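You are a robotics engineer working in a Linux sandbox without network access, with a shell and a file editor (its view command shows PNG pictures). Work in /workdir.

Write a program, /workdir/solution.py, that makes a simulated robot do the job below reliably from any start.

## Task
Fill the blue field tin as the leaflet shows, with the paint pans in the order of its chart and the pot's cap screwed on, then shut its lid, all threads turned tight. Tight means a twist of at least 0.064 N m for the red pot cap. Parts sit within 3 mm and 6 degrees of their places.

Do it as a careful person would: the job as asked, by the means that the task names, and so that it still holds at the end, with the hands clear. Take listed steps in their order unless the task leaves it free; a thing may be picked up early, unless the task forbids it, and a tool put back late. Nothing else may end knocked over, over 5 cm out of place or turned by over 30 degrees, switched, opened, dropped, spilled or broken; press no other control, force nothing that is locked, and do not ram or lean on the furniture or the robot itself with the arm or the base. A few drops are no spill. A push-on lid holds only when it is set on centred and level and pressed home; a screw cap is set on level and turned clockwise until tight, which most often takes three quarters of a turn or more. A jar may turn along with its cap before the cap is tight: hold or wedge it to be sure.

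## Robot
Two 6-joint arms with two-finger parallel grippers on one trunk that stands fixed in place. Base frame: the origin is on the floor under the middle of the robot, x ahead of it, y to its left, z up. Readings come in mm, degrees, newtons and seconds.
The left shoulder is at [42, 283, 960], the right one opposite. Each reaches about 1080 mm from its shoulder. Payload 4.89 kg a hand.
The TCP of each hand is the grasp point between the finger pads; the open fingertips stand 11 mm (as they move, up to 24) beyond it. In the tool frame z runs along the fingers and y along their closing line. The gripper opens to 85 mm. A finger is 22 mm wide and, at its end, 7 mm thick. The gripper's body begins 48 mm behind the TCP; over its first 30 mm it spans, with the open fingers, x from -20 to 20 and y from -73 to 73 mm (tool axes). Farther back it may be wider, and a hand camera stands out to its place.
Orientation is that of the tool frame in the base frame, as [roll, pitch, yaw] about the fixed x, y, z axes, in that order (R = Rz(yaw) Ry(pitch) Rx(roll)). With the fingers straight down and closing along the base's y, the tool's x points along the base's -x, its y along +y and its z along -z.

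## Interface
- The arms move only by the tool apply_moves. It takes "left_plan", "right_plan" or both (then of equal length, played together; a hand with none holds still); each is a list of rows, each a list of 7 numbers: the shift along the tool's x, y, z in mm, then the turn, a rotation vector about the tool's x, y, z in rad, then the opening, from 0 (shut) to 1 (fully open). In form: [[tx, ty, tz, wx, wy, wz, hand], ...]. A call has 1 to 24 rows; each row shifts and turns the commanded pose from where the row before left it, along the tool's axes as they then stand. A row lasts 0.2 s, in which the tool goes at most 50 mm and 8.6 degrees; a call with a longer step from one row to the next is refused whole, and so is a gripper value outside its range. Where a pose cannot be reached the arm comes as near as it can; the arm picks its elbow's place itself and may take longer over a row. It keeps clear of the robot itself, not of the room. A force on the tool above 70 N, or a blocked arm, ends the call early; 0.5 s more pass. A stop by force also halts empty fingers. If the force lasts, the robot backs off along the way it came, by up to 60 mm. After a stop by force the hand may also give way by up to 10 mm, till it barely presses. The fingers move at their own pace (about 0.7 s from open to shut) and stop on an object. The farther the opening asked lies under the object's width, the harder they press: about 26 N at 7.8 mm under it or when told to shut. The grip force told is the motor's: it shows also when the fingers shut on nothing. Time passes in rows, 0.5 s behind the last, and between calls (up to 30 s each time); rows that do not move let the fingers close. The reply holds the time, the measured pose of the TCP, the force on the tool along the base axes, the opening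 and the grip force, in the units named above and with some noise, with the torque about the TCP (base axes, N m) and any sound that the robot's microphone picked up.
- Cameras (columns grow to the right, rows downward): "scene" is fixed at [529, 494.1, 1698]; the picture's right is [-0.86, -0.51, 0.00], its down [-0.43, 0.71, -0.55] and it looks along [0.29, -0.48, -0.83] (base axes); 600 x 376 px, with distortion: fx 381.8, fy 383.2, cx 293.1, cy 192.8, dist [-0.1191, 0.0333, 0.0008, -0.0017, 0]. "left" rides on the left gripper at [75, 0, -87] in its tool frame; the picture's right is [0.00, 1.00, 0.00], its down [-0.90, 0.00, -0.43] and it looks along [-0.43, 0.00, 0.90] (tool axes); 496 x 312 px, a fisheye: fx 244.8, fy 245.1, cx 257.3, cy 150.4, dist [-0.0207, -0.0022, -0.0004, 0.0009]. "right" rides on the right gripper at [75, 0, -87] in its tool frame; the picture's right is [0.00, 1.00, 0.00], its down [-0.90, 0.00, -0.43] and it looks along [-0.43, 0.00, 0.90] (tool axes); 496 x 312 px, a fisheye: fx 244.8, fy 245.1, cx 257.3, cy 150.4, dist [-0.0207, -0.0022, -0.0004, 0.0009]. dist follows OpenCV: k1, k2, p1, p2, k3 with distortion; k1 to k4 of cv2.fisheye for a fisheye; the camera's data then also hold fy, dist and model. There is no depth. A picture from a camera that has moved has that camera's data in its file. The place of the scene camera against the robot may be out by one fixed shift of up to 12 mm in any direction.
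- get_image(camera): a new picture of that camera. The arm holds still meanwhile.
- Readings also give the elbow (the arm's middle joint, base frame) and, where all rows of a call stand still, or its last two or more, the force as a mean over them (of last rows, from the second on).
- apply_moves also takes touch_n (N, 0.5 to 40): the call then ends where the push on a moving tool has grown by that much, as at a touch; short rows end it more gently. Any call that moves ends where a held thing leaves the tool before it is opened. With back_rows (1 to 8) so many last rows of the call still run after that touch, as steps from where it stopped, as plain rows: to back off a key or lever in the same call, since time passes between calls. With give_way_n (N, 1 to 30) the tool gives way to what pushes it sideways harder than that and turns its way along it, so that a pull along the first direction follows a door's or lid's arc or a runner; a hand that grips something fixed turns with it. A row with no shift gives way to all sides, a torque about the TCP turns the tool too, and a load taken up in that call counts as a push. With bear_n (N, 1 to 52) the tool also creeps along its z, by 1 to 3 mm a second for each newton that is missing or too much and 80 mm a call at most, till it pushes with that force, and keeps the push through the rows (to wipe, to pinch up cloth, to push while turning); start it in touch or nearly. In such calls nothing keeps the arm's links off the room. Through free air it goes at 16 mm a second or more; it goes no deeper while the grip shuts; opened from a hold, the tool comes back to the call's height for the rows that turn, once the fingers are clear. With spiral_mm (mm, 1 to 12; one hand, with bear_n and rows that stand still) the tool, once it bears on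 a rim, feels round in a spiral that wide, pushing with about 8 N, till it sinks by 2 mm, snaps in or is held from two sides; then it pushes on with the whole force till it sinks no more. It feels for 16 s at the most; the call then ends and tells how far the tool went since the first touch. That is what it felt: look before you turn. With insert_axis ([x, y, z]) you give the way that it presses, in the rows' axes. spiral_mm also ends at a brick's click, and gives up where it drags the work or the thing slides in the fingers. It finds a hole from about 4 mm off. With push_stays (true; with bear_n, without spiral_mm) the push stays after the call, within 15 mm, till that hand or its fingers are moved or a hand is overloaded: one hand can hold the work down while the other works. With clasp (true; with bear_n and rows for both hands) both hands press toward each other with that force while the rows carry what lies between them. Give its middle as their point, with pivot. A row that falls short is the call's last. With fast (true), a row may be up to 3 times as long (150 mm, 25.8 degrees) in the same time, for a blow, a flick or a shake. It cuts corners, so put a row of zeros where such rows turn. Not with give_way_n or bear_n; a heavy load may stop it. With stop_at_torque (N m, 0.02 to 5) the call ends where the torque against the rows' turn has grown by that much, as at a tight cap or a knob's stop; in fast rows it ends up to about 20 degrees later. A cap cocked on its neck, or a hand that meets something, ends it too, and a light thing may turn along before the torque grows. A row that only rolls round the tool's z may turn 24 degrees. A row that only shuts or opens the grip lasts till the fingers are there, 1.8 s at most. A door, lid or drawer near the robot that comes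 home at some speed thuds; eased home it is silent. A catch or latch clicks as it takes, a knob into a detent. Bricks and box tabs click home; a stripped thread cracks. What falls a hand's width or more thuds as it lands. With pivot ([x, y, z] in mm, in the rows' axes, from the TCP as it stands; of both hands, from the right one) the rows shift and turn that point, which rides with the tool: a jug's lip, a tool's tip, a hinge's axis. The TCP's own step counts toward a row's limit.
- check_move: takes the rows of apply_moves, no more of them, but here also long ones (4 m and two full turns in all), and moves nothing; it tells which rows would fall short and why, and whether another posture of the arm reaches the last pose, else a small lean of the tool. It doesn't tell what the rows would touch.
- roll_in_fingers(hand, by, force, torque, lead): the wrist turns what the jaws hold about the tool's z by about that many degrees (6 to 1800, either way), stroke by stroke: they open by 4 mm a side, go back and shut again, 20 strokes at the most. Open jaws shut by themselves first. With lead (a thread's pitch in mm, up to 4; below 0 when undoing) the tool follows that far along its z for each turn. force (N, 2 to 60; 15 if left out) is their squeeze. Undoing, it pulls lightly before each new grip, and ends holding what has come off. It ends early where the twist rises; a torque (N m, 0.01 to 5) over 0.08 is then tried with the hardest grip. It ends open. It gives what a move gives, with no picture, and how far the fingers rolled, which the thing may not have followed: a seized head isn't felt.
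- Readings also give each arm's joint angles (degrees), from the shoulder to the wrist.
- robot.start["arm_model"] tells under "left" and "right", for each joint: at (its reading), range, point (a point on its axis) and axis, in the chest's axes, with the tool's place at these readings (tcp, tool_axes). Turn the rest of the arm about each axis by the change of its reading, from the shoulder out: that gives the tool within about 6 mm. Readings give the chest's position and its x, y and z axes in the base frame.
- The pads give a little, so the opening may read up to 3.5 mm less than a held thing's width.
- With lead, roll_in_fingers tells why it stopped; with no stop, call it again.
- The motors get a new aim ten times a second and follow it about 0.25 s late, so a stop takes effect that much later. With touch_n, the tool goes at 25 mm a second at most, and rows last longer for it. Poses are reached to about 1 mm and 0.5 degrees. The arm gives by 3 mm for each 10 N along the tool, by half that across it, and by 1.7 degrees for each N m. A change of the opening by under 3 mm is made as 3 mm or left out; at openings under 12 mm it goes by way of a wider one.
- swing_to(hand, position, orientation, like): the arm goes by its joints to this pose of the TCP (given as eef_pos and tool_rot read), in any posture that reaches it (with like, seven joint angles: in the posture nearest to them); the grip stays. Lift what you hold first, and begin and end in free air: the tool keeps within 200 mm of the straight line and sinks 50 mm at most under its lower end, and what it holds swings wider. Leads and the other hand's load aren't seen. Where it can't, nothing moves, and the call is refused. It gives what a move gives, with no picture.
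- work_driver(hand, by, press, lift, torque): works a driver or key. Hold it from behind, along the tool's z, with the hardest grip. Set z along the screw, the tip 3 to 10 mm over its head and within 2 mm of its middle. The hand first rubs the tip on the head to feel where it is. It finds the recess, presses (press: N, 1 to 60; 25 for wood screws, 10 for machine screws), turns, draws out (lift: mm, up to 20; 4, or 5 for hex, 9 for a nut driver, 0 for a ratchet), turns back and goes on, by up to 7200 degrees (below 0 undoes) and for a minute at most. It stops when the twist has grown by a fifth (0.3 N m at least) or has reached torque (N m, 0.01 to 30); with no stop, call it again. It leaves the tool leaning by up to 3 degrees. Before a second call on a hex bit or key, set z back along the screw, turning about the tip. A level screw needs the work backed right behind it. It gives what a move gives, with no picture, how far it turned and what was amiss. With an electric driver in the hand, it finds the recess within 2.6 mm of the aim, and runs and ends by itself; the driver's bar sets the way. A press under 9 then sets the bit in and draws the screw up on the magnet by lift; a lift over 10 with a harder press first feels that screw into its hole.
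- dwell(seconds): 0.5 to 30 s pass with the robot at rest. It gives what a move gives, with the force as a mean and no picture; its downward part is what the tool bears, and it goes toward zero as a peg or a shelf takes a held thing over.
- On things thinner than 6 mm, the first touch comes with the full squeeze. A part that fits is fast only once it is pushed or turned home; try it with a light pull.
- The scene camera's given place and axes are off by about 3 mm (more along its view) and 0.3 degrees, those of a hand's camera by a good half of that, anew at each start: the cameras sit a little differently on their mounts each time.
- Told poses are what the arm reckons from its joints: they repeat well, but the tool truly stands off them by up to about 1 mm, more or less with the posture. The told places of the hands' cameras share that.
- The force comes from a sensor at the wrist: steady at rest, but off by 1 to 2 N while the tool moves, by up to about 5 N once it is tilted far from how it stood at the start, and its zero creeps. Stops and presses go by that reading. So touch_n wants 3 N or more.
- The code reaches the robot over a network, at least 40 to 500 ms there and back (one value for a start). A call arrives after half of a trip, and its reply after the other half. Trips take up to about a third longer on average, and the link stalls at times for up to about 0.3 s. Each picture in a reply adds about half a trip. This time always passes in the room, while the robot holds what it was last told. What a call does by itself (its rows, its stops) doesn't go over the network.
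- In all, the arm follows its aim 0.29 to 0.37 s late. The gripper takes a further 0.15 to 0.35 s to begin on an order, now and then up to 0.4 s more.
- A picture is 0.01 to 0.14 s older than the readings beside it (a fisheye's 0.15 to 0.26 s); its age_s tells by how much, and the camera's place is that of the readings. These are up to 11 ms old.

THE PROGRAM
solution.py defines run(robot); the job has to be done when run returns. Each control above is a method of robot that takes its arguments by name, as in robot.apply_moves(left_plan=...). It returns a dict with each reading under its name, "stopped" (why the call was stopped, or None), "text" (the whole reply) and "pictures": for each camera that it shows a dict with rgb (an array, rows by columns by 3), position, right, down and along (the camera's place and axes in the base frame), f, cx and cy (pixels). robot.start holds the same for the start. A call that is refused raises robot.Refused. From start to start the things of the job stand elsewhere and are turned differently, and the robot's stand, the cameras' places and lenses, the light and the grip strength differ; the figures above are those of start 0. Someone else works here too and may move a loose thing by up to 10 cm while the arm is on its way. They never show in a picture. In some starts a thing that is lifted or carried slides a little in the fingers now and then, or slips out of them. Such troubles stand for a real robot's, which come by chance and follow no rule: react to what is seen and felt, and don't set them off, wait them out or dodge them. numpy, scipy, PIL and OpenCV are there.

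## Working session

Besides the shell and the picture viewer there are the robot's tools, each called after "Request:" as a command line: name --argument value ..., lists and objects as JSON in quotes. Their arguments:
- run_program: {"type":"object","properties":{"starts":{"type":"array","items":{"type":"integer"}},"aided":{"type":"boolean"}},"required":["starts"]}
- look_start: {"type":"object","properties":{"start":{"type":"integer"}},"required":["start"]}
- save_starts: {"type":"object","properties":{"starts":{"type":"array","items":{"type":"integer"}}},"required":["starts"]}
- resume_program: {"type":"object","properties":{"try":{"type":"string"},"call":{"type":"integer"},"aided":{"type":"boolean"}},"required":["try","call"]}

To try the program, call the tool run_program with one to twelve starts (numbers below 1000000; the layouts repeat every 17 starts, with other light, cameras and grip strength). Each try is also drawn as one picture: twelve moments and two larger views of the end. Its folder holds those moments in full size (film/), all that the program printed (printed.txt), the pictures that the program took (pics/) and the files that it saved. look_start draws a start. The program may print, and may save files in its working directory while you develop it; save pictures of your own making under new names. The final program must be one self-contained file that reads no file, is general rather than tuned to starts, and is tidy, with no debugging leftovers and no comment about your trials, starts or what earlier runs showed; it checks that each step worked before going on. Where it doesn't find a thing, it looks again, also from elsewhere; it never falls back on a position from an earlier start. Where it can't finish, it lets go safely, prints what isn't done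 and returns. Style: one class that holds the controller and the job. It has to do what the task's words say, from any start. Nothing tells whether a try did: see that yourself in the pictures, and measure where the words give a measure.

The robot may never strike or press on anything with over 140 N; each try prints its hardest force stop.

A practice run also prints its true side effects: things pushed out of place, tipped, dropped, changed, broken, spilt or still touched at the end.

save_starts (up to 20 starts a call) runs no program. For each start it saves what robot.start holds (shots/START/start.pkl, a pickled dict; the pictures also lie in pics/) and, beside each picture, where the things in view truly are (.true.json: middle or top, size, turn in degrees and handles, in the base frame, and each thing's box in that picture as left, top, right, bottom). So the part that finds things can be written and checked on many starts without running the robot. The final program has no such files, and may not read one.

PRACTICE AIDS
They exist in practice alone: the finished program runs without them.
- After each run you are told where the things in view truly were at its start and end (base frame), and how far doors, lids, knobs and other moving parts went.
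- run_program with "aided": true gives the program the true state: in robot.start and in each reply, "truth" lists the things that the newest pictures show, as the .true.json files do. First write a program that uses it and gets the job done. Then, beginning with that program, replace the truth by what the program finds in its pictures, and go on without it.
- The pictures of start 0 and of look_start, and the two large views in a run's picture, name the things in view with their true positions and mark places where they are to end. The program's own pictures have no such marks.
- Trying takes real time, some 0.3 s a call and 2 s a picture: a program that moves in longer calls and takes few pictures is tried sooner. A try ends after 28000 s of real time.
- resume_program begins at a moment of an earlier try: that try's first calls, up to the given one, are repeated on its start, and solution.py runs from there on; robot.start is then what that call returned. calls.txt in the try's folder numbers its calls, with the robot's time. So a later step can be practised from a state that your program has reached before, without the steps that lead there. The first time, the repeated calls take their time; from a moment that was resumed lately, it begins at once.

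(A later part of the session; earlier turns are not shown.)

Request:
run_program --starts '[35,36,37,39,42,44]' --aided true

```text
start 35: the program ran to its end; ended at 1702 s after 900 calls; force stops 0; side effects: none; picture: runs/021_start35/film.png
truly, at the start (base frame, mm): blue field tin middle [788.0, -5.0, 769.0], turned -90.0 degrees; yellow paint pan middle [872.0, -397.0, 756.0], turned 164.0 degrees; orange paint pan middle [866.0, 383.0, 756.0], turned 180.0 degrees; red paint pan middle [885.0, -239.0, 764.0], turned 175.0 degrees; pink paint pan middle [799.0, 273.0, 764.0], turned 2.0 degrees; purple paint pan middle [726.0, 164.0, 764.0], turned -78.0 degrees; blue paint pan middle [731.0, -220.0, 764.0], turned 75.0 degrees; teal paint pan middle [767.0, 344.0, 764.0], turned -84.0 degrees; green paint pan middle [924.0, -215.0, 764.0], turned 89.0 degrees; beige paint pan middle [759.0, 249.0, 764.0], turned -138.0 degrees; brown paint pan middle [826.0, -335.0, 764.0], turned 148.0 degrees; grey paint pan middle [869.0, -321.0, 764.0], turned 4.0 degrees; black paint pan middle [863.0, 269.0, 764.0], turned -20.0 degrees; small wiping sponge middle [787.0, 395.0, 758.0], turned -54.0 degrees; little mixing dish middle [831.0, 188.0, 765.0], turned 125.0 degrees; square water pot middle [925.0, -293.0, 770.0], turned -79.0 degrees
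truly, at the end (base frame, mm): blue field tin middle [794.0, -1.0, 769.0], turned -91.0 degrees; yellow paint pan middle [820.0, 67.0, 768.0], turned 89.0 degrees; orange paint pan middle [820.0, 44.0, 768.0], turned 89.0 degrees; red paint pan middle [820.0, 22.0, 768.0], turned -91.0 degrees; pink paint pan middle [820.0, -1.0, 768.0], turned -91.0 degrees; purple paint pan middle [819.0, -23.0, 768.0], turned -91.0 degrees; blue paint pan middle [819.0, -46.0, 768.0], turned -91.0 degrees; teal paint pan middle [767.0, 68.0, 768.0], turned -91.0 degrees; green paint pan middle [766.0, 45.0, 768.0], turned -91.0 degrees; beige paint pan middle [765.0, 23.0, 768.0], turned 89.0 degrees; brown paint pan middle [766.0, 0.0, 768.0], turned -91.0 degrees; grey paint pan middle [765.0, -22.0, 768.0], turned 89.0 degrees; black paint pan middle [765.0, -45.0, 768.0], turned 89.0 degrees; small wiping sponge middle [765.0, 98.0, 770.0], turned -91.0 degrees; little mixing dish middle [832.0, 188.0, 765.0], turned 125.0 degrees; square water pot middle [926.0, -293.0, 770.0], turned -79.0 degrees
truly, parts that move: field tin lid turns from 0 (shut) to 118 (open) degrees: 118 at the start, 118 to 118 on the way, 118 at the end
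Trying again: the left hand did not get through: stopped in row 5 (left hand): the force on the tool changed by as much as was asked; the commanded pose now lies on the row's line, as far along as the tool got.
Traceback (most recent call last):
  File "solution.py", line 1481, in run
    job = Packer(spy); job.run()
                       ~~~~~~~^^
  File "solution.py", line 1441, in run
    self.fill(slot)
    ~~~~~~~~~^^^^^^
  File "solution.py", line 1398, in fill
    raise Setback(f"the {slot.name} could not be {'put in' if last else 'found'}")
<run_path>.Setback: the sponge could not be put in

real 2577 s, 900 calls, 213 pictures

start 36: the program ran to its end; ended at 1553 s after 852 calls; force stops 0; side effects: none; picture: runs/021_start36/film.png
truly, at the start (base frame, mm): blue field tin middle [738.0, -55.0, 769.0], turned -90.0 degrees; yellow paint pan middle [723.0, -324.0, 764.0], turned 98.0 degrees; orange paint pan middle [670.0, 95.0, 764.0], turned -173.0 degrees; red paint pan middle [876.0, -247.0, 764.0], turned 159.0 degrees; pink paint pan middle [731.0, 106.0, 764.0], turned 130.0 degrees; purple paint pan middle [700.0, 157.0, 764.0], turned 21.0 degrees; blue paint pan middle [675.0, -319.0, 764.0], turned 71.0 degrees; teal paint pan middle [768.0, 197.0, 764.0], turned -75.0 degrees; green paint pan middle [750.0, -450.0, 756.0], turned -55.0 degrees; beige paint pan middle [730.0, 336.0, 756.0], turned 148.0 degrees; brown paint pan middle [799.0, -317.0, 764.0], turned 44.0 degrees; grey paint pan middle [868.0, -343.0, 764.0], turned -138.0 degrees; black paint pan middle [685.0, 281.0, 764.0], turned 152.0 degrees; small wiping sponge middle [803.0, 340.0, 758.0], turned 152.0 degrees; little mixing dish middle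 [775.0, 275.0, 765.0], turned -90.0 degrees; square water pot middle [828.0, -241.0, 770.0], turned -153.0 degrees
truly, at the end (base frame, mm): blue field tin middle [748.0, -53.0, 769.0], turned -92.0 degrees; yellow paint pan middle [776.0, 15.0, 768.0], turned -92.0 degrees; orange paint pan middle [775.0, -8.0, 768.0], turned 88.0 degrees; red paint pan middle [774.0, -30.0, 768.0], turned 88.0 degrees; pink paint pan middle [773.0, -53.0, 768.0], turned -92.0 degrees; purple paint pan middle [773.0, -76.0, 768.0], turned -92.0 degrees; blue paint pan middle [772.0, -98.0, 768.0], turned -92.0 degrees; teal paint pan middle [722.0, 16.0, 768.0], turned 88.0 degrees; green paint pan middle [721.0, -6.0, 768.0], turned -92.0 degrees; beige paint pan middle [720.0, -29.0, 768.0], turned -92.0 degrees; brown paint pan middle [719.0, -51.0, 768.0], turned -92.0 degrees; grey paint pan middle [719.0, -74.0, 768.0], turned -92.0 degrees; black paint pan middle [718.0, -96.0, 768.0], turned 88.0 degrees; small wiping sponge middle [720.0, 46.0, 770.0], turned -92.0 degrees; little mixing dish middle [776.0, 275.0, 765.0], turned -90.0 degrees; square water pot middle [829.0, -241.0, 770.0], turned -153.0 degrees
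Trying again: the left hand did not get through: stopped in row 5 (left hand): the force on the tool changed by as much as was asked; the commanded pose now lies on the row's line, as far along as the tool got.
Trying again: the left hand did not get through: stopped in row 5 (left hand): the force on the tool changed by as much as was asked; the commanded pose now lies on the row's line, as far along as the tool got.
Trying again: the left hand did not get through: stopped in row 5 (left hand): the force on the tool changed by as much as was asked; the commanded pose now lies on the row's line, as far along as the tool got.
Trying again: the sponge cannot be taken where it lies.
Trying again: the left hand did not get through: stopped in row 5 (left hand): the force on the tool changed by as much as was asked; the commanded pose now lies on the row's line, as far along as the tool got.
Traceback (most recent call last):
  File "solution.py", line 1481, in run
    job = Packer(spy); job.run()
                       ~~~~~~~^^
  File "solution.py", line 1441, in run
    self.fill(slot)
    ~~~~~~~~~^^^^^^
  File "solution.py", line 1398, in fill
    raise Setback(f"the {slot.name} could not be {'put in' if last else 'found'}")
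<run_path>.Setback: the sponge could not be put in

real 2511 s, 852 calls, 215 pictures

start 37: the program ran to its end; ended at 862 s after 497 calls; force stops 0; side effects: none; picture: runs/021_start37/film.png
truly, at the start (base frame, mm): blue field tin middle [788.0, 45.0, 769.0], turned -90.0 degrees; yellow paint pan middle [814.0, -115.0, 764.0], turned -81.0 degrees; orange paint pan middle [753.0, 335.0, 764.0], turned 39.0 degrees; red paint pan middle [718.0, -275.0, 764.0], turned 69.0 degrees; pink paint pan middle [830.0, 443.0, 756.0], turned 74.0 degrees; purple paint pan middle [812.0, 198.0, 764.0], turned -23.0 degrees; teal paint pan middle [779.0, 268.0, 764.0], turned 106.0 degrees; green paint pan middle [929.0, -353.0, 756.0], turned 76.0 degrees; beige paint pan middle [729.0, 236.0, 764.0], turned 171.0 degrees; brown paint pan middle [880.0, -203.0, 764.0], turned 78.0 degrees; grey paint pan middle [866.0, -292.0, 764.0], turned -132.0 degrees; black paint pan middle [865.0, 268.0, 764.0], turned -74.0 degrees; small wiping sponge middle [800.0, 362.0, 766.0], turned 35.0 degrees; little mixing dish middle [741.0, 431.0, 761.0], turned 40.0 degrees; square water pot middle [785.0, -322.0, 770.0], turned -84.0 degrees; blue water brush middle [902.0, 285.0, 769.0], turned 180.0 degrees
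truly, at the end (base frame, mm): blue field tin middle [786.0, 45.0, 769.0], turned -90.0 degrees; yellow paint pan middle [812.0, 114.0, 768.0], turned 90.0 degrees; orange paint pan middle [812.0, 91.0, 768.0], turned -90.0 degrees; red paint pan middle [812.0, 69.0, 768.0], turned -90.0 degrees; pink paint pan middle [812.0, 46.0, 768.0], turned 90.0 degrees; purple paint pan middle [812.0, 23.0, 768.0], turned 90.0 degrees; teal paint pan middle [779.0, 268.0, 764.0], turned 106.0 degrees; green paint pan middle [929.0, -353.0, 756.0], turned 76.0 degrees; beige paint pan middle [729.0, 236.0, 764.0], turned 171.0 degrees; brown paint pan middle [880.0, -203.0, 764.0], turned 78.0 degrees; grey paint pan middle [866.0, -292.0, 764.0], turned -132.0 degrees; black paint pan middle [865.0, 268.0, 764.0], turned -74.0 degrees; small wiping sponge middle [800.0, 362.0, 766.0], turned 35.0 degrees; little mixing dish middle [741.0, 432.0, 761.0], turned 40.0 degrees; square water pot middle [785.0, -322.0, 770.0], turned -84.0 degrees; blue water brush middle [902.0, 285.0, 769.0], turned 180.0 degrees
Trying again: the paint pan 1 does not go in as it is held.
Trying again: the paint pan 6 is not where it was.
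Trying again: the paint pan 6 is not where it was.
Trying again: the paint pan 6 is not where it was.
Trying again: the paint pan 6 is not where it was.
Trying again: the paint pan 6 is not where it was.
Trying again: the paint pan 6 is not where it was.
Trying again: the paint pan 6 is not where it was.
Trying again: the paint pan 6 is not where it was.
Trying again: the paint pan 6 is not where it was.
Trying again: the paint pan 6 is not where it was.
Trying again: the paint pan 6 is not where it was.
Trying again: the paint pan 6 is not where it was.
Trying again: the paint pan 6 is not where it was.
Trying again: the paint pan 6 is not where it was.
Trying again: the paint pan 6 is not where it was.
Traceback (most recent call last):
  File "solution.py", line 1481, in run
    job = Packer(spy); job.run()
                       ~~~~~~~^^
  File "solution.py", line 1441, in run
    self.fill(slot)
    ~~~~~~~~~^^^^^^
  File "solution.py", line 1398, in fill
    raise Setback(f"the {slot.name} could not be {'put in' if last else 'found'}")
<run_path>.Setback: the paint pan 6 could not be put in

real 1450 s, 497 calls, 172 pictures

start 39: the program ran to its end; ended at 1230 s after 686 calls; force stops 0; side effects: none; picture: runs/021_start39/film.png
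truly, at the start (base frame, mm): blue field tin middle [788.0, 95.0, 769.0], turned -90.0 degrees; yellow paint pan middle [754.0, -299.0, 756.0], turned -136.0 degrees; orange paint pan middle [728.0, 377.0, 764.0], turned 28.0 degrees; red paint pan middle [872.0, -195.0, 764.0], turned -34.0 degrees; pink paint pan middle [862.0, 305.0, 764.0], turned 28.0 degrees; purple paint pan middle [813.0, 299.0, 764.0], turned 9.0 degrees; blue paint pan middle [890.0, -81.0, 764.0], turned 92.0 degrees; teal paint pan middle [802.0, 349.0, 764.0], turned -5.0 degrees; green paint pan middle [926.0, -163.0, 764.0], turned -92.0 degrees; beige paint pan middle [757.0, 312.0, 764.0], turned -90.0 degrees; brown paint pan middle [876.0, -137.0, 764.0], turned 30.0 degrees; grey paint pan middle [800.0, -163.0, 764.0], turned 167.0 degrees; black paint pan middle [864.0, 493.0, 756.0], turned 146.0 degrees; small wiping sponge middle [756.0, 450.0, 766.0], turned -65.0 degrees; little mixing dish middle [825.0, 425.0, 765.0], turned -90.0 degrees; square water pot middle [892.0, -245.0, 770.0], turned 10.0 degrees
truly, at the end (base frame, mm): blue field tin middle [784.0, 33.0, 769.0], turned -84.0 degrees; yellow paint pan middle [802.0, 104.0, 768.0], turned 95.0 degrees; orange paint pan middle [805.0, 81.0, 768.0], turned -84.0 degrees; red paint pan middle [807.0, 58.0, 768.0], turned -84.0 degrees; pink paint pan middle [809.0, 37.0, 768.0], turned -84.0 degrees; purple paint pan middle [812.0, 14.0, 768.0], turned -84.0 degrees; blue paint pan middle [814.0, -9.0, 768.0], turned -84.0 degrees; teal paint pan middle [749.0, 98.0, 768.0], turned -84.0 degrees; green paint pan middle [751.0, 76.0, 768.0], turned 96.0 degrees; beige paint pan middle [753.0, 53.0, 768.0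], turned 96.0 degrees; brown paint pan middle [755.0, 31.0, 768.0], turned -84.0 degrees; grey paint pan middle [758.0, 8.0, 768.0], turned 96.0 degrees; black paint pan middle [760.0, -14.0, 768.0], turned 96.0 degrees; small wiping sponge middle [742.0, 128.0, 770.0], turned -84.0 degrees; little mixing dish middle [763.0, -57.0, 769.0], turned 10.0 degrees; square water pot middle [820.0, -51.0, 774.0], turned -86.0 degrees
Trying again: the paint pan 1 does not go in as it is held.
Trying again: the left hand did not get through: stopped in row 5 (left hand): the force on the tool changed by as much as was asked; the commanded pose now lies on the row's line, as far along as the tool got.
Trying again: the right hand did not get through: stopped in row 5 (right hand): the force on the tool changed by as much as was asked; the commanded pose now lies on the row's line, as far along as the tool got.
Trying again: the sponge does not go in as it is held.
Trying again: the right hand did not get through: stopped in row 5 (right hand): the force on the tool changed by as much as was asked; the commanded pose now lies on the row's line, as far along as the tool got.
real 2060 s, 686 calls, 158 pictures

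start 42: the program ran to its end; ended at 763 s after 370 calls; force stops 0; side effects: none; picture: runs/021_start42/film.png
truly, at the start (base frame, mm): blue field tin middle [688.0, -5.0, 769.0], turned -90.0 degrees; yellow paint pan middle [687.0, -217.0, 764.0], turned -15.0 degrees; orange paint pan middle [657.0, 264.0, 764.0], turned -90.0 degrees; red paint pan middle [827.0, -288.0, 764.0], turned -83.0 degrees; pink paint pan middle [748.0, 336.0, 764.0], turned 126.0 degrees; purple paint pan middle [693.0, 185.0, 764.0], turned -13.0 degrees; blue paint pan middle [848.0, -139.0, 761.0], turned 153.0 degrees; teal paint pan middle [643.0, 178.0, 764.0], turned 113.0 degrees; green paint pan middle [762.0, -225.0, 764.0], turned -137.0 degrees; beige paint pan middle [735.0, 158.0, 764.0], turned 109.0 degrees; brown paint pan middle [626.0, -159.0, 764.0], turned 147.0 degrees; grey paint pan middle [708.0, -386.0, 756.0], turned -93.0 degrees; black paint pan middle [672.0, 379.0, 760.0], turned -67.0 degrees; small wiping sponge middle [623.0, 319.0, 766.0], turned -42.0 degrees; little mixing dish middle [804.0, 373.0, 762.0], turned 3.0 degrees; square water pot middle [811.0, -348.0, 770.0], turned -132.0 degrees
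truly, at the end (base frame, mm): blue field tin middle [690.0, -7.0, 769.0], turned -90.0 degrees; yellow paint pan middle [716.0, 62.0, 768.0], turned -90.0 degrees; orange paint pan middle [716.0, 38.0, 768.0], turned 90.0 degrees; red paint pan middle [716.0, 17.0, 768.0], turned -90.0 degrees; pink paint pan middle [716.0, -7.0, 768.0], turned -90.0 degrees; purple paint pan middle [716.0, -29.0, 768.0], turned -90.0 degrees; blue paint pan middle [880.0, -222.0, 756.0], turned -178.0 degrees; teal paint pan middle [643.0, 178.0, 764.0], turned 113.0 degrees; green paint pan middle [762.0, -225.0, 764.0], turned -137.0 degrees; beige paint pan middle [735.0, 158.0, 764.0], turned 109.0 degrees; brown paint pan middle [626.0, -159.0, 764.0], turned 147.0 degrees; grey paint pan middle [708.0, -335.0, 764.0], turned 178.0 degrees; black paint pan middle [672.0, 379.0, 760.0], turned -68.0 degrees; small wiping sponge middle [623.0, 319.0, 766.0], turned -42.0 degrees; little mixing dish middle [804.0, 373.0, 762.0], turned 3.0 degrees; square water pot middle [811.0, -348.0, 770.0], turned -132.0 degrees
Trying again: the paint pan 6 is not where it was.
Trying again: the right hand did not get through: stopped in row 5 (right hand): the force on the tool changed by as much as was asked; the commanded pose now lies on the row's line, as far along as the tool got.
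Trying again: the part is not between the fingers as it should be.
Trying again: the paint pan 6 is not where it was.
Traceback (most recent call last):
  File "solution.py", line 1481, in run
    job = Packer(spy); job.run()
                       ~~~~~~~^^
  File "solution.py", line 1441, in run
    self.fill(slot)
    ~~~~~~~~~^^^^^^
  File "solution.py", line 1398, in fill
    raise Setback(f"the {slot.name} could not be {'put in' if last else 'found'}")
<run_path>.Setback: the paint pan 6 could not be put in

real 1178 s, 370 calls, 120 pictures

start 44: the program ran to its end; ended at 1347 s after 751 calls; force stops 0; side effects: none; picture: runs/021_start44/film.png
truly, at the start (base frame, mm): blue field tin middle [738.0, -105.0, 769.0], turned -90.0 degrees; yellow paint pan middle [667.0, -293.0, 764.0], turned -161.0 degrees; orange paint pan middle [707.0, 164.0, 764.0], turned -90.0 degrees; red paint pan middle [830.0, -241.0, 764.0], turned -105.0 degrees; pink paint pan middle [820.0, 109.0, 764.0], turned -172.0 degrees; purple paint pan middle [679.0, 232.0, 764.0], turned -35.0 degrees; blue paint pan middle [762.0, -367.0, 764.0], turned -111.0 degrees; teal paint pan middle [688.0, 73.0, 764.0], turned 25.0 degrees; green paint pan middle [670.0, -469.0, 764.0], turned -44.0 degrees; beige paint pan middle [751.0, 111.0, 764.0], turned -84.0 degrees; brown paint pan middle [825.0, -350.0, 764.0], turned -20.0 degrees; grey paint pan middle [704.0, -416.0, 764.0], turned -130.0 degrees; black paint pan middle [775.0, 60.0, 764.0], turned -90.0 degrees; small wiping sponge middle [727.0, 241.0, 766.0], turned 148.0 degrees; little mixing dish middle [816.0, 259.0, 765.0], turned -62.0 degrees; square water pot middle [785.0,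 -489.0, 767.0], turned -128.0 degrees
truly, at the end (base frame, mm): blue field tin middle [742.0, -104.0, 769.0], turned -91.0 degrees; yellow paint pan middle [768.0, -36.0, 768.0], turned 89.0 degrees; orange paint pan middle [768.0, -58.0, 768.0], turned 89.0 degrees; red paint pan middle [767.0, -81.0, 768.0], turned 90.0 degrees; pink paint pan middle [768.0, -104.0, 768.0], turned -91.0 degrees; purple paint pan middle [767.0, -126.0, 768.0], turned 89.0 degrees; blue paint pan middle [767.0, -148.0, 768.0], turned -91.0 degrees; teal paint pan middle [714.0, -35.0, 768.0], turned 89.0 degrees; green paint pan middle [714.0, -58.0, 768.0], turned -91.0 degrees; beige paint pan middle [714.0, -80.0, 768.0], turned 89.0 degrees; brown paint pan middle [714.0, -103.0, 768.0], turned 89.0 degrees; grey paint pan middle [713.0, -125.0, 768.0], turned -91.0 degrees; black paint pan middle [713.0, -148.0, 768.0], turned -91.0 degrees; small wiping sponge middle [712.0, -5.0, 770.0], turned -91.0 degrees; little mixing dish middle [817.0, 259.0, 765.0], turned -62.0 degrees; square water pot middle [785.0, -490.0, 767.0], turned -128.0 degrees
Trying again: the right hand did not get through: stopped in row 5 (right hand): the force on the tool changed by as much as was asked; the commanded pose now lies on the row's line, as far along as the tool got.
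Trying again: the paint pan 6 is not where it was.
Trying again: the sponge cannot be taken where it lies.
Traceback (most recent call last):
  File "solution.py", line 1481, in run
    job = Packer(spy); job.run()
                       ~~~~~~~^^
  File "solution.py", line 1441, in run
    self.fill(slot)
    ~~~~~~~~~^^^^^^
  File "solution.py", line 1398, in fill
    raise Setback(f"the {slot.name} could not be {'put in' if last else 'found'}")
<run_path>.Setback: the sponge could not be put in

real 2221 s, 751 calls, 196 pictures
```

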